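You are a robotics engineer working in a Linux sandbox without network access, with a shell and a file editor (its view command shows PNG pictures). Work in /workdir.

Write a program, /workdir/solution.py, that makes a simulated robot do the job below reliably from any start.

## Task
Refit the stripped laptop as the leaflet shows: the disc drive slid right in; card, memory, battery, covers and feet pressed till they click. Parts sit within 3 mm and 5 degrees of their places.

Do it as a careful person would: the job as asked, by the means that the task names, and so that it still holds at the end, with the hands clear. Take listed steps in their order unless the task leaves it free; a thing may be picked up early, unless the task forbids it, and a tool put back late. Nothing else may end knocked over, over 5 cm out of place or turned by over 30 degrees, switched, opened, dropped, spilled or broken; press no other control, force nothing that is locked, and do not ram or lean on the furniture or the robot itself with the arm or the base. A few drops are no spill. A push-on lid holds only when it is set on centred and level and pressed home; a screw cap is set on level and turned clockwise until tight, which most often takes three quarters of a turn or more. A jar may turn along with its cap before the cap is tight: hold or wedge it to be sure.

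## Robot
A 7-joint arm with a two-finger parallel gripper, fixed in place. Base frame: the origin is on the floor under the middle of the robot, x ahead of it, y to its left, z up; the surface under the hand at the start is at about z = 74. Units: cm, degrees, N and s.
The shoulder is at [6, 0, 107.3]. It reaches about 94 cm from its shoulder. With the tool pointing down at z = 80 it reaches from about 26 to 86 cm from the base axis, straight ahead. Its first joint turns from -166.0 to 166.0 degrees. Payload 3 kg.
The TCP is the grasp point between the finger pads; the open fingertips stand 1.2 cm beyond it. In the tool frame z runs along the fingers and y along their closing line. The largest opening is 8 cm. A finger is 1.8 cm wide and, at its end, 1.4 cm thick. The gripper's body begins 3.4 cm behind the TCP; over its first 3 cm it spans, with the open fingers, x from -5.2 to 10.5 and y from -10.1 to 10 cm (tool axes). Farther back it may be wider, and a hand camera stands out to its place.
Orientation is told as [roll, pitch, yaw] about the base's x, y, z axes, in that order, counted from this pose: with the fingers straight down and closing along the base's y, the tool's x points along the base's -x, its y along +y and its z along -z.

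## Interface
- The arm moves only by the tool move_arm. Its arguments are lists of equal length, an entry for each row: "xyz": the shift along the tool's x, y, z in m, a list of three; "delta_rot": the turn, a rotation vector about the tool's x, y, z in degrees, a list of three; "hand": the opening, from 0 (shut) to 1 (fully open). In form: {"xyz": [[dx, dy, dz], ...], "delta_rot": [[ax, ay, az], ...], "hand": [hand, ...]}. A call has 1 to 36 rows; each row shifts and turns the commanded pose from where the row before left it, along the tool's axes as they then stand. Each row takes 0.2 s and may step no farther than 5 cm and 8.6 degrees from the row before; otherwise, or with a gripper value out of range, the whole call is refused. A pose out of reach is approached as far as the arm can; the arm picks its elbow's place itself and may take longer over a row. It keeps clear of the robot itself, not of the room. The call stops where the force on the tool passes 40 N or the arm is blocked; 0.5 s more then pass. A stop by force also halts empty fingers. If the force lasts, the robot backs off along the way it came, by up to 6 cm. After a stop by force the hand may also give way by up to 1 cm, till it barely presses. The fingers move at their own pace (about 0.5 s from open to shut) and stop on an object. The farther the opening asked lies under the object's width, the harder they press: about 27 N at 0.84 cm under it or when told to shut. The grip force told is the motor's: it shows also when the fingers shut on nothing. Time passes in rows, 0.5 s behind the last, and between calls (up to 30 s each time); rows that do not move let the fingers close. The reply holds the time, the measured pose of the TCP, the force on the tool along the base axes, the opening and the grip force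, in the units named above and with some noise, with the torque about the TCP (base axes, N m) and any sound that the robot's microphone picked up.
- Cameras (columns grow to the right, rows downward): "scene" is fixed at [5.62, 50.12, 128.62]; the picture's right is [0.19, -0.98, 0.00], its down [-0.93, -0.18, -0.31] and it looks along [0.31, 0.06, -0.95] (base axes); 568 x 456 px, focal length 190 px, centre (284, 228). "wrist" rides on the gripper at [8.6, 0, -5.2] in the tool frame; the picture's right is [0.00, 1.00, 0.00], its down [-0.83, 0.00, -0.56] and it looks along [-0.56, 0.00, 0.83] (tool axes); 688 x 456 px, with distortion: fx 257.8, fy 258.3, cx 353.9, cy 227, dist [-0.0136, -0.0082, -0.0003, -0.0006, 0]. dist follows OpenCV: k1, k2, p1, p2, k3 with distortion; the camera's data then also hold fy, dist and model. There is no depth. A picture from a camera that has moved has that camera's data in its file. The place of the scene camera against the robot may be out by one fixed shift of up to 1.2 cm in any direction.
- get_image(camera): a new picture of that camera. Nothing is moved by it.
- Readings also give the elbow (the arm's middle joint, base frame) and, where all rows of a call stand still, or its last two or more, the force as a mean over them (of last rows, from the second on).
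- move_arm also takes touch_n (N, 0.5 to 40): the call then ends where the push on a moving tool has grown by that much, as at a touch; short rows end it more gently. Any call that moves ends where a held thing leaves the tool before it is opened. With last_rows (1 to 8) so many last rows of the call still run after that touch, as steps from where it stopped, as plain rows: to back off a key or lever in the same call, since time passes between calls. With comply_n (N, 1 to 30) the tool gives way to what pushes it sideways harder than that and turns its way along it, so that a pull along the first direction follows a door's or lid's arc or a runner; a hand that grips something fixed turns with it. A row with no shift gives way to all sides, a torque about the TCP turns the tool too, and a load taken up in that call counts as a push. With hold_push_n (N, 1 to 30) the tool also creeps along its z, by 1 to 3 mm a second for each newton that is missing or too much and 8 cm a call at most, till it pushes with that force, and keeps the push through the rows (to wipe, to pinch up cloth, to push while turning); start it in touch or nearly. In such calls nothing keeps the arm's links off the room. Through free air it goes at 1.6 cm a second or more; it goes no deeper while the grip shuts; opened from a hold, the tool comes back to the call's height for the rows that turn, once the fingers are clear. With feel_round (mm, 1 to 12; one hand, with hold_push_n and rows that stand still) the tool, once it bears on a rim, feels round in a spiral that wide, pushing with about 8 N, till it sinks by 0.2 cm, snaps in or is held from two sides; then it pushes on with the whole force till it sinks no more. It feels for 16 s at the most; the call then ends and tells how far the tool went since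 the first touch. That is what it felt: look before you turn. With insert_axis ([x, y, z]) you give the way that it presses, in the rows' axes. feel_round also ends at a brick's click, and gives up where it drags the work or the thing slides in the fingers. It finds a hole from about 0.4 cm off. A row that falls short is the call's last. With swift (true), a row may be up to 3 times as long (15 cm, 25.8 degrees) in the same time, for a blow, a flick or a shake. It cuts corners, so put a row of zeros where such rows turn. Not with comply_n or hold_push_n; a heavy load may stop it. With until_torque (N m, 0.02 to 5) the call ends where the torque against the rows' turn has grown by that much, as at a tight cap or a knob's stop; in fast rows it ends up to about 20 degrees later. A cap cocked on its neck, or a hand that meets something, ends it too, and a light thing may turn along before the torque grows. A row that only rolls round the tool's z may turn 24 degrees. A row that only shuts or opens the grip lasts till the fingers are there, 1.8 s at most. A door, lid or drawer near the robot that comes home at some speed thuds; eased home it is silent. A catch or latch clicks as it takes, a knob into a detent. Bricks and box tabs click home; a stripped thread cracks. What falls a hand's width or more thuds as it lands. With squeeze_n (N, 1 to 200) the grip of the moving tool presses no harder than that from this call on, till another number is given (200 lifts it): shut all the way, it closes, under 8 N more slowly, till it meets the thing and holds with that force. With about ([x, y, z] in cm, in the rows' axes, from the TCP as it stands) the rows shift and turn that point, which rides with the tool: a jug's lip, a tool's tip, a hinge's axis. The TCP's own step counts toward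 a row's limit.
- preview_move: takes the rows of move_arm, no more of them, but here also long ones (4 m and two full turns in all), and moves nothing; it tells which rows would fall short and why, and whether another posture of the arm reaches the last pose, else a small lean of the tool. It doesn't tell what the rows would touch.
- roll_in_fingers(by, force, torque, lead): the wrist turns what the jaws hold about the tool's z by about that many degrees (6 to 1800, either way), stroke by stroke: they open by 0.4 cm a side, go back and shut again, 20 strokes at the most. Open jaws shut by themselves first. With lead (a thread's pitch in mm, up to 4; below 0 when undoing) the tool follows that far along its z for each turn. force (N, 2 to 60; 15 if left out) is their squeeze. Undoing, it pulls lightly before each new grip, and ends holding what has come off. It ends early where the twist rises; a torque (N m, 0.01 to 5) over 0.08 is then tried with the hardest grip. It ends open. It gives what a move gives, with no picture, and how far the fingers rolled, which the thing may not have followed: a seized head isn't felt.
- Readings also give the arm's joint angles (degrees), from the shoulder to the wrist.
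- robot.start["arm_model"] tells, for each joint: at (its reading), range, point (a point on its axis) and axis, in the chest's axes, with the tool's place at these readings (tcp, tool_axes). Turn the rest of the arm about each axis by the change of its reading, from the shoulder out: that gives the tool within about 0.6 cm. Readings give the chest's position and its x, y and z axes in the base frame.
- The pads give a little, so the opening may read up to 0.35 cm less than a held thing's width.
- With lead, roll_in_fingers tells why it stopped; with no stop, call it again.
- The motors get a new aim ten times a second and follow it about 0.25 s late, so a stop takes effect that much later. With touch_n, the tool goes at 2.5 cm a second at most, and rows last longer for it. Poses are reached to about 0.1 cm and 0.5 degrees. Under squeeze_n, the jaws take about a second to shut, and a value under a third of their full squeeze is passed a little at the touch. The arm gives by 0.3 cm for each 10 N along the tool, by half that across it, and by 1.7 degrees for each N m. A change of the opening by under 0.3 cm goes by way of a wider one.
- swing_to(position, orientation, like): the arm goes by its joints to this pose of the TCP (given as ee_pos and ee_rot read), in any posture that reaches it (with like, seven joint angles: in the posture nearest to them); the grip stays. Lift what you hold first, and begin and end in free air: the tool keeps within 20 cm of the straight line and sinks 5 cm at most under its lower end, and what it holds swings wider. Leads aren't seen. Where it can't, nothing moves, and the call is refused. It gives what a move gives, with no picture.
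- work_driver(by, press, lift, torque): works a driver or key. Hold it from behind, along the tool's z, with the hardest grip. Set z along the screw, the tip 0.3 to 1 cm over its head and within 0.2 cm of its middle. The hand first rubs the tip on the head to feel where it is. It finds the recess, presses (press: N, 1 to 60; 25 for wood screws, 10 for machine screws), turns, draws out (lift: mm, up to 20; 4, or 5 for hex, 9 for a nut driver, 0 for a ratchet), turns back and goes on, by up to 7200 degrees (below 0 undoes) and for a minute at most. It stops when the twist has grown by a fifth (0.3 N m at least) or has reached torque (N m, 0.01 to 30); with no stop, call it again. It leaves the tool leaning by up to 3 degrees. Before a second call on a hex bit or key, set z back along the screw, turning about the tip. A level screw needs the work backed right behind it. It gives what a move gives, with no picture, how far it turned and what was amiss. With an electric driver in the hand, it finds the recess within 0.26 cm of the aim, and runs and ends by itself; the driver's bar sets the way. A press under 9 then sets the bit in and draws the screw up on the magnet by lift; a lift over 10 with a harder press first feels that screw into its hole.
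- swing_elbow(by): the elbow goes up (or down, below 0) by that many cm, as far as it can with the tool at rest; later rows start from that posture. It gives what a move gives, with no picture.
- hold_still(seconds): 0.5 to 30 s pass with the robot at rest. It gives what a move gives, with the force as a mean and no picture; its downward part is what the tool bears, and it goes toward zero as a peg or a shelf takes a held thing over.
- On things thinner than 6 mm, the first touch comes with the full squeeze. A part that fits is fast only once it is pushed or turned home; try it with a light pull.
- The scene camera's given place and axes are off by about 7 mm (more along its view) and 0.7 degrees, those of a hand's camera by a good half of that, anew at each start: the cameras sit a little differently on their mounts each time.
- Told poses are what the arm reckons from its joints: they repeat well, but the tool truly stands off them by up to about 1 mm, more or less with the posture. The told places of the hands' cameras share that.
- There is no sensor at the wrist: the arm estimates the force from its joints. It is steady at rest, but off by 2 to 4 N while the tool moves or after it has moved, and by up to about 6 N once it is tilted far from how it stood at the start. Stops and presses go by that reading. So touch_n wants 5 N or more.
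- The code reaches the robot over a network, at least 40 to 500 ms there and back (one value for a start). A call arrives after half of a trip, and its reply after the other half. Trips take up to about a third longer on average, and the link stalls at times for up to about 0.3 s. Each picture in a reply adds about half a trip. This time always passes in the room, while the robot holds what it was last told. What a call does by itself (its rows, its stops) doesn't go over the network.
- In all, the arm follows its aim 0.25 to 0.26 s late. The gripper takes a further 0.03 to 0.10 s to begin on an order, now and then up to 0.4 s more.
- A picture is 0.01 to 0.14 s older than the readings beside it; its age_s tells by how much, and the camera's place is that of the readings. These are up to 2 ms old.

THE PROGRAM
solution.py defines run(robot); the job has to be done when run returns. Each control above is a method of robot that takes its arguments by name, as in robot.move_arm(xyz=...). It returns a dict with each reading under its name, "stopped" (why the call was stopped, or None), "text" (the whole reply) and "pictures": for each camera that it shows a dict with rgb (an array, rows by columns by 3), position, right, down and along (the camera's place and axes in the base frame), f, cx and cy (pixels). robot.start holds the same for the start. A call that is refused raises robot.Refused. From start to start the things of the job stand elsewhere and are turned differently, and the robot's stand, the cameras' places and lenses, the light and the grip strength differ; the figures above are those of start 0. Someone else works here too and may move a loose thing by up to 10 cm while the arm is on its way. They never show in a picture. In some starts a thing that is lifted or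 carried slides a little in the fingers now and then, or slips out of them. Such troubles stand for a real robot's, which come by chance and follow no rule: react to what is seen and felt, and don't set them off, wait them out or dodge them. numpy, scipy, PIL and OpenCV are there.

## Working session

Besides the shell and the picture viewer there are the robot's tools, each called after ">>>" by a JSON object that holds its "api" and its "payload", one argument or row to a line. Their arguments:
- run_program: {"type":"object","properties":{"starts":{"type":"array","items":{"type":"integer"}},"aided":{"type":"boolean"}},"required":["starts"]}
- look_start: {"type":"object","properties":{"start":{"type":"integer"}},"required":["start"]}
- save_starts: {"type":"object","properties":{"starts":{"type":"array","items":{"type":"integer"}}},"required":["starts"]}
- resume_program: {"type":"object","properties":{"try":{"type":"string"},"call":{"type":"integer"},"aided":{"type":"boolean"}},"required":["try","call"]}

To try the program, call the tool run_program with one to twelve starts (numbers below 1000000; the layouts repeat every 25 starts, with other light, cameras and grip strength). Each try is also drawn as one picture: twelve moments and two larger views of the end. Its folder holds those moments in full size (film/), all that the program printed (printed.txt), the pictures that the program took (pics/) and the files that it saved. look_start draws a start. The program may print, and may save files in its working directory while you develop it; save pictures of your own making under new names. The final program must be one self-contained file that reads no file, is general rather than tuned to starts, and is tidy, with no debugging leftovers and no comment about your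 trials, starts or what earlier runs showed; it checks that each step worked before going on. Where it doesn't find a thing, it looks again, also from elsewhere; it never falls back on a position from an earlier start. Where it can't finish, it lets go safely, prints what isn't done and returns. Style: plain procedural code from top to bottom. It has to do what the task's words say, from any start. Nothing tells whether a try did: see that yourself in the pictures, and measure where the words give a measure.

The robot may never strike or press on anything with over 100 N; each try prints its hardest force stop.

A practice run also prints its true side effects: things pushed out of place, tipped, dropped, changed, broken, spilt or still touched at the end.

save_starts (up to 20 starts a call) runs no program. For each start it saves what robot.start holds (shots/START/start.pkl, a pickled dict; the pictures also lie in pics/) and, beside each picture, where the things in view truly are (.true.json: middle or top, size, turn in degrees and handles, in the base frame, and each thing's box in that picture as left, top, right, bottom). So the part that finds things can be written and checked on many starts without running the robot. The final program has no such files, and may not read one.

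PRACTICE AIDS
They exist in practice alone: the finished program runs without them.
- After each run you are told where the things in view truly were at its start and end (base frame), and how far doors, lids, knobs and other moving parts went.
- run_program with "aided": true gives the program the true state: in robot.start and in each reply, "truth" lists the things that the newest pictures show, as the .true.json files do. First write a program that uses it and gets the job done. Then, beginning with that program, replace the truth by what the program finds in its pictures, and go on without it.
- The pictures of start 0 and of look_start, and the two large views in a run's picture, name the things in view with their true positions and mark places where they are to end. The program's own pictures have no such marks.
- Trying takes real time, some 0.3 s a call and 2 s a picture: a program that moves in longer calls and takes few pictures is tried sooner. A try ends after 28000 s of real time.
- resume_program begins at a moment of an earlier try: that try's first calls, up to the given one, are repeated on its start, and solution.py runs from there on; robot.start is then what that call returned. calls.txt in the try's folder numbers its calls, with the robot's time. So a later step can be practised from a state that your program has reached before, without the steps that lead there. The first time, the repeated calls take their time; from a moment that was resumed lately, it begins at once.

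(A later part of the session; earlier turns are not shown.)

View /workdir/dev/a.png

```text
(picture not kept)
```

```bash
cd /workdir && wc -l src/*.py dev/* 2>/dev/null | tail -60 && cat src/00_head.py src/10_shapes.py
```

```text
       70 src/00_head.py
      219 src/10_shapes.py
       96 src/20_vision.py
      158 src/25_colour.py
      298 src/30_motion.py
      216 src/40_find.py
      160 src/50_pick.py
       84 src/60_place.py
       77 src/70_drive.py
       15 src/90_run.py
     3152 dev/a.png
       44 dev/ba.py
       27 dev/ba2.py
        7 dev/cv.py
       86 dev/dbg.py
       12 dev/e1.py
       13 dev/e10.py
       34 dev/e2.py
       35 dev/e3.py
       15 dev/e4.py
       34 dev/e5.py
       26 dev/e6.py
       33 dev/e7.py
       15 dev/e8.py
       19 dev/e9.py
        9 dev/ed.py
       60 dev/eng.py
       12 dev/f1.py
       15 dev/f2.py
       17 dev/k1.py
        3 dev/lg.sh
       79 dev/lib0.py
        9 dev/lp.py
      999 dev/matches.pkl
        2 dev/mk.sh
        2 dev/mkd.sh
       60 dev/og.py
        2 dev/poses21.pkl
        3 dev/rows.pkl
       10 dev/sh.py
       14 dev/sheet.py
        3 dev/sv.py
       22 dev/tab.py
       17 dev/tab2.py
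        8 dev/tr.py
   246789 dev/views21.pkl
       29 dev/vis0.py
       31 dev/xlib.py
   253140 total
"""Refits the stripped laptop in the order of its leaflet.

Lengths are in cm, angles in degrees, and poses are 4 x 4 matrices in the base frame. The laptop's frame lies on the
bench under its middle, with x to the right and y toward the battery bay, as in the leaflet's view from above. A part's
frame lies in its underside and has the laptop's axes once the part is fitted.
"""
import cv2
import numpy as np
from scipy.spatial.transform import Rotation

BENCH = 74.0  # the height of the bench, roughly
TRIES = 7  # for each part


# ---------------------------------------------------------------- poses

def pose(position=(0, 0, 0), yaw=0.0):
    T = turn([0, 0, yaw])
    T[:3, 3] = position
    return T


def turn(vector, about=(0, 0, 0)):
    T = np.eye(4)
    T[:3, :3] = cv2.Rodrigues(np.radians(np.asarray(vector, float)))[0]
    T[:3, 3] = about - T[:3, :3] @ about
    return T


def inverse(T):
    return np.linalg.inv(T)


def apply(T, points):
    return np.asarray(points, float) @ T[:3, :3].T + T[:3, 3]


def raised(T, height):
    return pose([0, 0, height]) @ T


def wrap(angle, period=360.0):
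    return (angle + period / 2) % period - period / 2


def yaw_of(T):
    return np.degrees(np.arctan2(T[1, 0] - T[0, 1], T[0, 0] + T[1, 1]))


def tilt_of(T):
    return np.degrees(np.arccos(np.clip(T[2, 2], -1, 1)))


def gap(A, B):
    """The shift and the rotation vector, along the base axes, that lead from pose A to pose B."""
    return np.r_[B[:3, 3] - A[:3, 3], Rotation.from_matrix(B[:3, :3] @ A[:3, :3].T).as_rotvec(degrees=True)]


def moved(T, step):
    return pose(step[:3]) @ turn(step[3:], T[:3, 3]) @ T


def length(vector):
    return float(np.linalg.norm(vector))


def grid(*ticks):
    return np.stack(np.meshgrid(*ticks), -1).reshape(-1, len(ticks))


# ---------------------------------------------------------------- shapes

COLOURS = ("dark", "print", "light", "metal", "green", "gold", "copper", "blue", "grey")


def rectangle(x0, x1, y0, y1):
    return [(x0, y0), (x1, y0), (x1, y1), (x0, y1)]


def circle(x, y, radius):
    return [(x + radius * np.cos(a), y + radius * np.sin(a)) for a in np.arange(20) * np.pi / 10]


def line(*points):
    return [("edge", a, b) for a, b in zip(points, points[1:])]


def outline(corners, z):
    return line(*[(x, y, z) for x, y in corners + corners[:1]])


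def paint(corners, z, colour):
    return [("face", corners, z, colour)] if colour else []


def patch(corners, z, colour):
    return outline(corners, z) + paint(corners, z, colour)


def solid(x0, x1, y0, y1, z0, z1):
    return [("solid", (min(x0, x1), min(y0, y1), z0), (max(x0, x1), max(y0, y1), z1))]


def box(x0, x1, y0, y1, z0, z1, colour):
    corners = rectangle(x0, x1, y0, y1)
    uprights = [("edge", (x, y, z0), (x, y, z1)) for x, y in corners if z1 - z0 > 0.7]
    return solid(x0, x1, y0, y1, z0, z1) + patch(corners, z1, colour) + outline(corners, z0) + uprights


def colour_spots(faces):
    """Groups of spots, round a thing and then on each of its colours as seen from above: points, colour and weight."""
    corners = np.concatenate([face[0] for face in faces])
    rim = float(np.clip(0.12 * np.ptp(corners, axis=0).min(), 0.6, 2.0))
    low, scale = corners.min(0) - 2 * rim, 12 / rim
    labels = np.zeros(((corners.max(0) + 2 * rim - low) * scale).astype(int)[::-1], np.uint8)
    for number, face in enumerate(faces):
        cv2.fillPoly(labels, [np.round((face[0] - low) * scale).astype(np.int32)], number + 1)
    even = cv2.morphologyEx(labels, cv2.MORPH_GRADIENT, np.ones((3, 3))) == 0
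    colours = np.array([-1] + [COLOURS.index(face[2]) for face in faces])[labels]
    heights = np.array([faces[0][1]] + [face[1] for face in faces])[labels]
    groups = []
    for colour in np.unique(colours):
        y, x = np.nonzero(even & (colours == colour) & (cv2.dilate(labels, np.ones((25, 25))) > 0))
        points = np.c_[low + np.c_[x, y] / scale, heights[y, x]]
        groups.append((np.random.default_rng(0).permutation(points)[:int(np.clip(len(x) ** 0.5, 10, 48))], colour, len(x) ** 0.3))
    total = sum(weight for _, _, weight in groups[1:])
    return [(groups[0][0], COLOURS.index(faces[0][2]), 0.7)] + [(p, c, weight / total) for p, c, weight in groups[1:]]


def shape(pieces, spacing=0.2):
    """Points along a thing's edges, the boxes that make its bulk, and spots of its colours."""
    points, tangents, lines = [], [], []
    for number, (_, a, b) in enumerate(p for p in pieces if p[0] == "edge"):
        along = np.subtract(b, a)
        count = max(1, int(min(length(along) / spacing, 8 + length(along) / spacing / 3)))
        points += [a + along * (i + 1) / (count + 1) for i in range(count)]
        tangents += [along / length(along)] * count
        lines += [number] * count
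    faces = [p[1:] for p in pieces if p[0] == "face"]
    return {"points": np.array(points).reshape(-1, 3), "tangents": np.array(tangents).reshape(-1, 3),
            "lines": np.array(lines, int), "spots": colour_spots(faces) if faces else None,
            "solids": np.array([p[1:] for p in pieces if p[0] == "solid"], float).reshape(-1, 2, 3)}


def laptop_pieces():
    top, ledge = 3.2, 2.95
    pieces = paint(rectangle(-16.7, 16.7, -11.4, 11.4), top, "dark") + solid(-16.66, 16.66, -11.38, 11.38, 0, 1.38)
    pieces += line((-16.67, -10.4, top), (-16.67, 10.4, top)) + line((16.67, -10.4, top), (16.67, 10.4, top))
    pieces += line((-15.7, -11.38, top), (15.7, -11.38, top)) + line((-10.2, 11.38, 1.38), (10.2, 11.38, 1.38))
    pieces += solid(-16.66, -2.9, -11.38, 5.2, 1, top) + solid(16.1, 16.66, -11.38, 5.2, 1, top)
    pieces += solid(-2.9, -2.6, -11.1, 4.9, 1, ledge) + solid(15.8, 16.1, -11.1, 4.9, 1, ledge)
    for y0, y1, inner0, inner1 in ((-11.38, -11.1, -11.38, -10.8), (-2.9, -2.5, -3.2, -2.2), (4.9, 5.2, 4.6, 5.2)):
        pieces += solid(-2.9, 16.1, y0, y1, 1, top) + solid(-2.9, 16.1, inner0, inner1, 1, ledge)
    for s in (-1, 1):
        rim = [(15.7, 11.38), (10.25, 11.38), (10.25, 6.62), (2.2, 6.62), (2.2, 5.2), (0, 5.2)]
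        pieces += line(*[(s * x, y, top) for x, y in rim])
        pieces += solid(s * 10.25, s * 16.66, 5.2, 11.38, 1, top) + solid(s * 2.2, s * 10.25, 5.2, 6.62, 1, top)
        pieces += outline(rectangle(s * 12.27, s * 14.73, 8.07, 9.53), top)
    for y0, y1 in ((-11.1, -2.9), (-2.5, 4.9)):
        pieces += outline(rectangle(-2.9, 16.1, y0, y1), top)
        pieces += patch(rectangle(-2.6, 15.8, y0 + 0.3, y1 - 0.3), ledge, "blue")
    pieces += patch(rectangle(-13.12, -7.3, -8.71, -6.47), 3.24, "light")
    pieces += patch(rectangle(-1.26, 2.86, -0.85, 3.25), 2.23, "light")
    pieces += patch(rectangle(5.2, 7.4, -1.5, 0.9), 2.2, "dark") + line((4.6, 1.47, 2.46), (8.0, 1.47, 2.46))
    for s in (-1, 1):
        pieces += solid(0.8 + s * 1.8, 0.8 + s * 2.06, -0.85, 3.25, 1.7, 2.23)
        pieces += solid(4.6, 8.0, s * 1.57 - 0.3, s * 1.77 - 0.3, 1.7, 2.46)
        for t in (-1, 1):
            pieces += solid(0.8 + s * 1.1, 0.8 + s * 2.06, 1.2 + t * 1.8, 1.2 + t * 2.05, 1.7, 2.23)
            pieces += solid(6.3 + s * 1.42, 6.3 + s * 1.65, t * 1.05 - 0.3, t * 1.57 - 0.3, 1.7, 2.55)
    for x in (0.6, 5.2):
        pieces += patch(rectangle(x - 1.0, x + 1.3, -10.0, -4.0), 2.31, "dark")
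        pieces += line((x - 1.33, -10, 2.32), (x - 1.33, -4, 2.32)) + line((x - 1.8, -8.7, 2.3), (x - 1.8, -5.3, 2.3))
        pieces += solid(x - 1.8, x + 1.8, -10.68, -10.45, 1.7, 2.75) + solid(x - 1.8, x + 1.8, -3.55, -3.32, 1.7, 2.75)
    pieces += patch(rectangle(8.4, 14.8, -9.3, -4.7), 2.06, "dark") + solid(7.42, 7.62, -9.9, -4.1, 1.7, 2.55)
    return pieces


def leaflet_pieces():
    """The leaflet's lowest row of pictures, in the plane of its sheet."""
    pieces = paint(rectangle(-21, 21, 0, 9.4), 0, "dark") + patch(rectangle(-21, 21, 0, 9.4), 0, "light")
    pieces += outline(rectangle(-20.1, -12.1, 0.85, 9.4), 0) + outline(rectangle(4.2, 20.2, 0.85, 9.4), 0)
    pieces += patch([(-18.2, 1.6), (-12.6, 3.2), (-14, 6.5), (-19.7, 4.9)], 0, "print")
    pieces += patch([(-7.3, 1.2), (1.5, 3.8), (-0.7, 8.7), (-9.5, 6.2)], 0, "dark")
    return pieces + patch(rectangle(7.2, 17.3, 1.3, 8.0), 0, "dark") + solid(-21.5, 21.5, -1, 12, -0.1, 0)


def memory_pieces():
    pieces = box(-1.5, 1.5, -3.38, 3.38, 0, 0.26, "green") + paint(rectangle(-1.5, -1.18, -3.23, 3.23), 0.27, "gold")
    pieces += line((-1.18, -3.2, 0.27), (-1.18, 3.2, 0.27))
    for x in (-0.53, 0.76):
        for y in (-2.4, -0.9, 0.9, 2.4):
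            pieces += patch(rectangle(x - 0.46, x + 0.46, y - 0.62, y + 0.61), 0.31, "dark")
    return pieces


def pipe_pieces():
    tube = [(1.5, -0.45), (2.35, -0.45), (4.4, 2.15), (8.3, 2.15), (8.3, 3.05), (3.95, 3.05), (1.9, 0.45), (1.5, 0.45)]
    pieces = box(-2.85, 2.85, -1.79, 1.79, 0.56, 0.75, "copper") + solid(-1.5, 1.5, -1.75, 1.75, 0.55, 1.12)
    pieces += line(*[(x, y, 1.12) for x, y in [(1.5, 1.75), (-1.5, 1.75), (-1.5, -1.75), (1.5, -1.75)] + tube[:4]])
    pieces += line(*[(x, y, 1.12) for x, y in tube[4:] + [(1.5, 1.75)]]) + paint(tube, 1.12, "copper")
    pieces += line((4.4, 2.15, 0.88), (8.3, 2.15, 0.88)) + line((4.4, 3.05, 0.88), (8.3, 3.05, 0.88))
    pieces += solid(4.0, 8.3, 2.15, 3.05, 0.88, 1.12) + box(8.32, 13.08, 2.1, 3.08, 0.02, 1.15, "copper")
    return pieces + outline(circle(-2.35, 1.2, 0.27)[::2], 0.75) + outline(circle(2.35, -1.2, 0.27)[::2], 0.75)


def cover_pieces(half, vented):
    pieces = box(-9.45, 9.45, -half, half, 0, 0.2, "dark") + solid(-2.3, 2.3, -0.62, 0.62, 0.2, 1.05)
    pieces += outline(rectangle(-2.35, 2.35, -0.65, 0.65), 1.05)
    for s in (-1, 1):
        if vented:
            for y0, y1 in ((-2.5, -0.3), (0.3, 2.5)):
                pieces += paint(rectangle(s * 3.4, s * 8.6, y0, y1), 0.22, "print")
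                for x in np.arange(3.5, 8.6, 2.5):
                    pieces += outline(rectangle(s * x - 0.11, s * x + 0.11, y0, y1), 0.24)
        else:
            pieces += paint(rectangle(s * 4.0, s * 8.0, -0.32, 0.32), 0.22, "print")
            pieces += line((s * 7.4, 0.34, 0.22), (s * 3.96, 0.34, 0.22), (s * 3.96, -0.34, 0.22), (s * 7.4, -0.34, 0.22))
    return pieces


def finger_pieces(opening):
    """The fingers in the tool frame: the edges of their pads that face the camera, and their bulk."""
    pieces = solid(-3.2, 2.2, -10, 10, -6, -3.9)
    for s in (-1, 1):
        y = opening / 2
        pieces += line((0.9, s * (y + 0.3), 0.94), (0.9, s * (y + 0.85), 0.94))
        pieces += line((0.9, s * (y + 0.94), 0.75), (0.9, s * (y + 0.94), -0.55))
        pieces += line((-0.9, s * (y + 0.35), -0.57), (-0.9, s * (y + 0.8), -0.57))
        pieces += solid(-0.95, 0.95, s * (y - 0.05), s * (y + 1.5), -0.75, 1.27)
        pieces += solid(-1.1, 1.1, s * (y + 0.7), s * (y + 2.8), -3.6, -0.6)
        pieces += solid(-1.1, 1.1, s * y, s * (y + 2.8), -3.6, -2.6)
    return pieces


PIECES = {
    "laptop": laptop_pieces(),
    "leaflet": leaflet_pieces(),
    "processor": box(-1.75, 1.75, -1.75, 1.75, 0, 0.31, "green")
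    + patch(rectangle(-0.9, 0.9, -0.6, 0.6), 0.35, "metal")
    + patch([(-1.65, -1.65), (-0.79, -1.65), (-1.65, -0.79)], 0.33, "gold"),
    "fan": box(-2.36, 2.36, -2.36, 2.36, 0.05, 0.92, "dark") + patch(circle(0, 0, 0.92), 1.02, "light"),
    "heat pipe": pipe_pieces(),
    "card": box(-1.35, 1.35, -1.5, 1.5, 0, 0.3, "green") + patch(rectangle(-1.1, 1.1, -0.78, 1.22), 0.32, "light")
    + paint(rectangle(-1.2, 1.2, -1.5, -1.2), 0.31, "gold") + line((-1.2, -1.2, 0.31), (1.2, -1.2, 0.31)),
    "memory": memory_pieces(),
    "disk": box(-3.89, 3.89, -2.69, 2.69, 0.04, 0.78, "metal") + patch(rectangle(-3.25, 2.35, -2.1, 2.1), 0.8, "light")
    + paint(rectangle(-2.9, 2.0, -1.8, 1.8), 0.8, "metal") + paint(rectangle(3.4, 3.9, -1.9, 1.9), 0.8, "dark")
    + line((3.9, -1.9, 0.8), (3.4, -1.9, 0.8), (3.4, 1.9, 0.8), (3.9, 1.9, 0.8)),
    "drive": box(-6.08, 6.67, -6.38, 6.38, 0.02, 1.27, "metal") + box(-6.67, -6.1, -6.58, 6.58, 0, 1.4, "dark")
    + patch(rectangle(-2.6, 3.2, -3.92, 3.92), 1.3, "light") + paint(rectangle(-2.4, 2.8, -3.6, 3.6), 1.3, "metal")
    + patch(rectangle(0.44, 1.66, -3.58, 3.58), 1.3, "gold"),
    "vented cover": cover_pieces(3.65, True),
    "plain cover": cover_pieces(4.05, False),
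    "battery": box(-10.15, 10.15, -2.3, 2.3, 0.05, 1.83, "dark") + paint(rectangle(-7.2, 0, -1.2, 1.4), 1.85, "print")
    + patch(rectangle(3.8, 6.2, -2.4, -1.5), 1.88, "light") + outline(rectangle(-7.18, -0.33, -1.3, -0.52), 1.88),
    "foot": paint(rectangle(-1.55, 1.55, -1.15, 1.15), 0.8, "grey") + box(-1.17, 1.17, -0.67, 0.67, 0.05, 1.54, None),
}
SHAPES = {name: shape(pieces) for name, pieces in PIECES.items()}

# The leaflet's steps: each part, and where its frame belongs in the laptop's.
STEPS = [("processor", (0.8, 1.2, 1.96)), ("fan", (11.4, 0.4, 1.7)), ("heat pipe", (0.8, 1.2, 1.7)),
         ("card", (6.3, -0.3, 2.2)), ("memory", (5.2, -7, 2.3)), ("memory", (0.6, -7, 2.3)),
         ("disk", (11.6, -7, 2.06)), ("drive", (-10.5, -3.6, 1.47)),
         ("vented cover", (6.6, 1.2, 2.97)), ("plain cover", (6.6, -7, 2.97)), ("battery", (0, 9.02, 1.38)),
         ("foot", (13.5, 8.8, 2.72)), ("foot", (-13.5, 8.8, 2.72))]

# Where a part can be gripped, best first: x, y, height of the fingertips, yaw of the hand, width there.
GRIPS = {
    "processor": [(0, 0, 0.03, 0, 3.5), (0, 0, 0.03, 90, 3.5)],
    "fan": [(0, 0, 0.6, 90, 4.8), (0, 0, 0.6, 0, 4.8)],
    "heat pipe": [(0.5, 0, 0.6, 0, 3.6), (0, -1.0, 0.3, 90, 5.7), (9.4, 2.6, 0.2, 0, 1.0), (12, 2.6, 0.2, 0, 1.0)],
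    "card": [(0, 0, 0.07, 90, 2.7), (0, 0, 0.03, 0, 3.0)],
    "memory": [(0, 0, 0.03, 90, 3.0), (0, 0, 0.03, 0, 6.76)],
    "disk": [(0, 0, 0.45, 0, 5.4)],
    "drive": [(-6.38, -7.33, 0.1, 90, 0.55), (-6.38, 7.33, 0.1, -90, 0.55)],
    "vented cover": [(0, 0, 0.3, 0, 1.4)],
    "plain cover": [(0, 0, 0.3, 0, 1.4)],
    "battery": [(0, 0, 1.15, 0, 4.75)],
    "foot": [(0, 0, 0.65, 90, 2.4), (0, 0, 0.65, 0, 1.4)],
}

# The parts that click home.
CLICKS = ("card", "memory", "vented cover", "plain cover", "battery", "foot")

# The turn about its upright that leaves a part looking and fitting the same.
TURNS = {"fan": 90, "vented cover": 180, "plain cover": 180, "foot": 180}
```

```bash
cd /workdir && cat src/20_vision.py src/25_colour.py
```

```text
# ---------------------------------------------------------------- fitting shapes to the edges in pictures

def camera_of(picture):
    left, _, right = np.linalg.svd(np.array([picture["right"], picture["down"], picture["along"]]).T)
    T = pose(picture["position"])
    T[:3, :3] = left @ right
    return T


def make_view(picture):
    lens = (picture["f"], picture.get("fy", picture["f"]), picture["cx"], picture["cy"])
    return {"image": cv2.GaussianBlur(np.asarray(picture["rgb"], np.float32), (0, 0), 0.6), "lens": lens,
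            "dist": np.asarray(picture.get("dist", np.zeros(5)), float), "camera": camera_of(picture), "blockers": []}


def project(view, points):
    local = (points - view["camera"][:3, 3]) @ view["camera"][:3, :3]
    depth = np.maximum(local[..., 2], 0.01)
    x, y = local[..., 0] / depth, local[..., 1] / depth
    (fx, fy, cx, cy), (k1, k2, p1, p2, k3) = view["lens"], view["dist"]
    r = np.minimum(x * x + y * y, 4.0)
    xc, yc = np.clip(x, -2, 2), np.clip(y, -2, 2)
    scale = 1 + r * (k1 + r * (k2 + r * k3))
    return np.stack([fx * (x * scale + 2 * p1 * xc * yc + p2 * (r + 2 * xc * xc)) + cx,
                     fy * (y * scale + 2 * p2 * xc * yc + p1 * (r + 2 * yc * yc)) + cy], -1)


def sample(image, pixels):
    pixels = np.clip(pixels, -5, 2000).astype(np.float32)
    return cv2.remap(image, pixels[..., 0], pixels[..., 1], cv2.INTER_LINEAR, borderMode=cv2.BORDER_REPLICATE)


def in_sight(view, points, blockers):
    """Which points lie in the picture with no box of the blockers, pairs of shape and pose, before them."""
    pixels = project(view, points)
    seen = np.all((pixels > 4) & (pixels < np.array(view["image"].shape[1::-1]) - 5), axis=-1)
    for blocker, T in list(blockers) + view["blockers"]:
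        eye = apply(inverse(T), view["camera"][:3, 3])
        rays = apply(inverse(T), points[seen]) - eye + 1e-9
        clear = np.ones(len(rays), bool)
        for low, high in blocker["solids"]:
            a, b = (low + 0.012 - eye) / rays, (high - 0.012 - eye) / rays
            enter, leave = np.minimum(a, b).max(1), np.maximum(a, b).min(1)
            clear &= (enter >= leave) | (enter > 1) | (leave < 0)
        seen[seen] = clear
    return seen


def match_edges(view, thing, T, blockers, reach):
    """For each edge point in sight: how far off the picture's edge is (px), how clear it is, and px per cm of shift."""
    points = apply(T, thing["points"])
    seen = in_sight(view, points, [(thing, T)] + list(blockers))
    points = points[seen]
    if not len(points):
        return points, points, np.zeros(0), np.zeros(0), seen
    pixels = project(view, points)
    slopes = np.stack([project(view, points + 0.01 * axis) - pixels for axis in np.eye(3)], -1) * 100
    along = np.einsum("nij,nj->ni", slopes, thing["tangents"][seen] @ T[:3, :3].T)
    along /= np.linalg.norm(along, axis=1, keepdims=True) + 1e-9
    across = along[:, ::-1] * [1, -1]
    steps = np.arange(-np.ceil(reach) - 1.5, np.ceil(reach) + 1.6, 0.5)
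    probes = pixels[:, None] + steps[:, None] * across[:, None]
    profile = sum(sample(view["image"], probes + k * along[:, None]) for k in (-3, -1.5, 0, 1.5, 3)) / 5
    strength = np.linalg.norm(profile[:, 3:] - profile[:, :-3], axis=2)
    before, peak, after = strength[:, :-2], strength[:, 1:-1], strength[:, 2:]
    offsets = steps[2:-3] + 0.25 + 0.25 * np.clip((after - before) / np.maximum(2 * peak - before - after, 1e-6), -1, 1)
    contrast = peak / (4 + 0.06 * profile.mean((1, 2)))[:, None] * ((peak >= before) & (peak > after))
    best = np.arange(len(points)), np.argmax(np.sqrt(contrast) * np.exp(-(offsets / reach) ** 2), axis=1)
    clarity = contrast[best] ** 3 / (1 + contrast[best] ** 3)
    return points, np.einsum("ni,nij->nj", across, slopes), offsets[best], clarity, seen


def trust(offsets, clarity, reach):
    return clarity / (1 + (offsets / (0.35 * reach)) ** 2) ** 2


def fit(thing, T, views, slack, blockers=(), reaches=(5, 4, 3, 2, 2, 1.5, 1.5), axes=np.eye(3)):
    """The pose near T that lays the thing's edges on those in the views, and the share of its edges found there.

    slack tells how far T may be off: three shifts and three turns along the given axes.
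    """
    basis = np.kron(np.eye(2), axes)
    prior = basis @ np.diag(1 / np.square(slack)) @ basis.T
    guess, support = T, 0.0
    for reach in reaches:
        matches = [match_edges(view, thing, T, blockers, reach)[:4] for view in views]
        points, slopes, offsets, clarity = (np.concatenate(column) for column in zip(*matches))
        if len(points) < 8:
            return guess, 0.0
        rows = np.c_[slopes, np.radians(np.cross(points - T[:3, 3], slopes))]
        weighted = rows.T * trust(offsets, clarity, reach)
        T = moved(T, np.linalg.solve(weighted @ rows + prior, weighted @ offsets + prior @ gap(T, guess)))
        support = float(np.mean(clarity * np.exp(-offsets ** 2 / 1.5)))
    return T, support


# ---------------------------------------------------------------- finding shapes by their colours

def within(values, low, high, soft):
    return np.clip(np.minimum(values - low, high - values) / soft + 0.5, 0, 1)


def white_of(views):
    """The colour of the pale grey surfaces that fill much of the views."""
    pixels = np.concatenate([view["image"][::4, ::4].reshape(-1, 3) for view in views])
    pixels = pixels[pixels.min(1) > 0.7 * pixels.max(1)]
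    low, high = np.percentile(pixels.sum(1), [72, 94])
    return np.median(pixels[(pixels.sum(1) >= low) & (pixels.sum(1) <= high)], axis=0)


def unblocked(view, blockers):
    """A mask of the pixels that no box of the blockers covers."""
    mask = np.ones(view["image"].shape[:2], np.uint8)
    for blocker, T in blockers:
        for low, high in blocker["solids"]:
            points = apply(T, grid(*[np.linspace(a, b, 2 + int((b - a) / 3)) for a, b in zip(low, high)]))
            points = points[apply(inverse(view["camera"]), points)[:, 2] > 0.5]
            if len(points):
                cv2.fillConvexPoly(mask, cv2.convexHull(project(view, points).astype(np.int32)), 0)
    return cv2.erode(mask, np.ones((5, 5)), borderValue=0)


def without(views, blockers):
    """The views with what the blockers cover blanked out of their colour maps."""
    return [dict(view, colours=view["colours"] * unblocked(view, blockers)[..., None]) for view in views]


def classify(view, white):
    """Gives the view a map of how well each pixel suits each of the colours; its last layer tells what isn't hidden."""
    logs = np.log((view["image"] + 4) / (white + 4)).astype(np.float32)
    light, red, blue = logs.mean(2), logs[..., 0] - logs[..., 1], logs[..., 2] - logs[..., 1]
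    bluish = within(red, -9, -0.13, 0.1) * within(blue, 0.11, 9, 0.08)
    window = np.ones((int(3.8 * view["lens"][0] / max(8, view["camera"][2, 3] - BENCH)) | 1,) * 2)
    dents = [cv2.morphologyEx(cv2.blur(layer, (3, 3)), cv2.MORPH_BLACKHAT, window) for layer in (light, bluish)]
    ground = cv2.morphologyEx(cv2.blur(light, (3, 3)), cv2.MORPH_OPEN, window)
    stands_out = np.max([within(dents[0], 0.13, 9, 0.12), within(dents[1], 0.5, 9, 0.4),
                         within(light - ground, 0.25, 9, 0.15) * within(ground, -9, -0.8, 0.2)], axis=0)
    neutral = within(red, -0.13, 0.14, 0.08) * within(blue, -0.13, 0.14, 0.08)
    pale = within(red, -0.1, 0.14, 0.08) * within(blue, -0.24, 0.12, 0.08)
    layers = [neutral * within(light, -9, -0.72, 0.3),
              neutral * within(light, -1.3, 0.0, 0.5),
              pale * within(light, -0.42, 9, 0.3),
              neutral * within(light, -0.85, 9, 0.3),
              within(red, -9, -0.13, 0.12) * within(blue, -9, -0.08, 0.12),
              within(red, -0.08, 0.32, 0.12) * within(blue, -9, -0.27, 0.12),
              within(red, 0.22, 9, 0.14) * within(blue, -0.6, -0.02, 0.12),
              bluish,
              neutral * within(light, -1.2, 0.05, 0.15) * stands_out,
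              np.ones_like(light)]
    view["colours"] = (np.stack(layers, -1) * 255).astype(np.uint8) * unblocked(view, view["blockers"])[..., None]
    return view


def layers_at(view, points, layers):
    """The colour maps at these points, weighted by how steeply the view looks down on them."""
    rays = view["camera"][:3, 3] - points
    steepness = (rays[..., 2] / np.linalg.norm(rays, axis=-1)).astype(np.float32) ** 6
    x, y = np.moveaxis(np.clip(project(view, points) + 0.5, 0, np.array(view["image"].shape[1::-1]) - 1).astype(int), -1, 0)
    return view["colours"][y[..., None], x[..., None], layers] * steepness[..., None]


def blend(thing, shares):
    """One score from the share of each group of spots that shows its colour: the first must not, all others must."""
    shares = [1 - shares[0]] + list(shares[1:])
    return np.exp(sum(weight * np.log(0.03 + np.clip(share, 0, 0.97)) for share, (_, _, weight) in zip(shares, thing["spots"])))


def likeness(thing, poses, views):
    """How well the views show the thing's colours at each of the poses, from 0 to 1."""
    spots = np.concatenate([points for points, _, _ in thing["spots"]])
    layers = np.array([(colour, -1) for points, colour, _ in thing["spots"] for _ in points])
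    spots = spots @ poses[:, :3, :3].transpose(0, 2, 1) + poses[:, None, :3, 3]
    total = sum(layers_at(view, spots, layers) for view in views) + [0.003, 0.01]
    groups = np.split(total[..., 0] / total[..., 1], np.cumsum([len(group[0]) for group in thing["spots"]])[:-1], axis=1)
    return blend(thing, [group.mean(1) for group in groups])


def chart(views, frame, bounds, cell):
    """The colour maps of the views, laid together on the level plane of the frame."""
    x, y = np.meshgrid(np.arange(bounds[0], bounds[1], cell), np.arange(bounds[2], bounds[3], cell))
    points = apply(frame, np.stack([x, y, 0 * x], -1))
    total = sum(layers_at(view, points, np.arange(len(COLOURS) + 1)) for view in views)
    layers = total / (total[..., -1:] + 0.001)
    return {"layers": layers.astype(np.float32), "points": points, "cell": cell, "yaw": yaw_of(frame)}


def candidates(thing, plan, count):
    """The places on a chart, best first, that look most like the thing from above, each with its score."""
    rim = thing["spots"][0][0]
    reach = np.linalg.norm(rim[:, :2], axis=1).max()
    half = int(reach / plan["cell"]) + 2
    layers = [cv2.GaussianBlur(plan["layers"][..., colour], (0, 0), 0.7) for _, colour, _ in thing["spots"]]
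    layers[0] += 0.3 * (1 - plan["layers"][..., -1])
    best, best_yaw = np.zeros((2,) + layers[0].shape)
    for yaw in range(0, 360, 15 if reach < 6 else 5):
        shares = []
        for (points, _, _), layer in zip(thing["spots"], layers):
            x, y = np.round(apply(pose(yaw=yaw), points)[:, :2] / plan["cell"] + half).astype(int).T
            kernel = np.zeros((2 * half + 1, 2 * half + 1), np.float32)
            np.add.at(kernel, (y, x), 1 / len(points))
            shares.append(cv2.filter2D(layer, -1, kernel))
        score = blend(thing, shares)
        best, best_yaw = np.maximum(score, best), np.where(score > best, yaw, best_yaw)
    found = []
    for _ in range(count):
        y, x = np.unravel_index(np.argmax(best), best.shape)
        found.append((best[y, x], pose(plan["points"][y, x] - [0, 0, rim[0, 2]], plan["yaw"] + best_yaw[y, x])))
        cv2.circle(best, (int(x), int(y)), int(max(2.5, 0.6 * reach) / plan["cell"]), -1.0, -1)
    return found


def colour_fit(thing, T, views, spread):
    """The pose at which the views best show the thing's colours, by a random search that narrows from the spread."""
    chance = np.random.default_rng(0)
    middle, scatter = np.zeros(6), np.diag(np.square(spread))
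    for count in (500, 250, 250, 150, 150, 150):
        steps = chance.multivariate_normal(middle, scatter, count)
        poses = np.tile(T, (count, 1, 1))
        poses[:, :3, :3] = Rotation.from_rotvec(steps[:, 3:], degrees=True).as_matrix() @ T[:3, :3]
        poses[:, :3, 3] += steps[:, :3]
        scores = likeness(thing, poses, views) - 0.002 * np.square(steps / spread).sum(1)
        best = steps[np.argsort(-scores)[:count // 10]]
        middle, scatter = best.mean(0), 1.2 * np.cov(best.T) + 0.1 * scatter
    return moved(T, middle)


def slide(thing, T, views, spread, blockers):
    """The pose, shifted on the level by up to spread, at which most of the thing's edges show contrast; and their share."""
    ticks = np.linspace(-spread, spread, 2 * int(spread / 0.12) + 1)
    shifts = np.stack(np.meshgrid(ticks, ticks, 0), -1).reshape(-1, 1, 3)
    total, count = np.zeros(len(shifts)), 10
    for view in views:
        points = apply(T, thing["points"])
        seen = in_sight(view, points, [(thing, T)] + list(blockers))
        if seen.any():
            points, tangents = points[seen], thing["tangents"][seen] @ T[:3, :3].T
            along = project(view, points + 0.01 * tangents) - project(view, points)
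            across = 1.5 * along[:, ::-1] * [1, -1] / (np.linalg.norm(along, axis=1, keepdims=True) + 1e-9)
            pixels = project(view, points + shifts)
            one, other = sample(view["image"], pixels + across), sample(view["image"], pixels - across)
            contrast = np.square(one - other).sum(2) / (8 + 0.06 * (one + other).mean(2)) ** 2
            total, count = total + (contrast / (1 + contrast)).sum(1), count + len(points)
    return pose(shifts[np.argmax(total), 0]) @ T, total.max() / count


def best_fit(thing, guesses, views, slack, blockers=()):
    """The best edge fit from any of the guesses: its pose, its support, and the likeness of its colours."""
    guesses = sorted((slide(thing, T, views, slack[0], blockers) for T in guesses), key=lambda guess: -guess[1])
    fits = [fit(thing, T, views, slack, blockers, reaches=(6, 5, 4, 3, 2, 1.5)) for T, _ in guesses[:6]]
    colours = likeness(thing, np.array([T for T, _ in fits]), views)
    best = int(np.argmax([support for _, support in fits] + colours))
    return *fit(thing, fits[best][0], views, slack, blockers, reaches=(3, 2, 1.5, 1.5)), colours[best]
```

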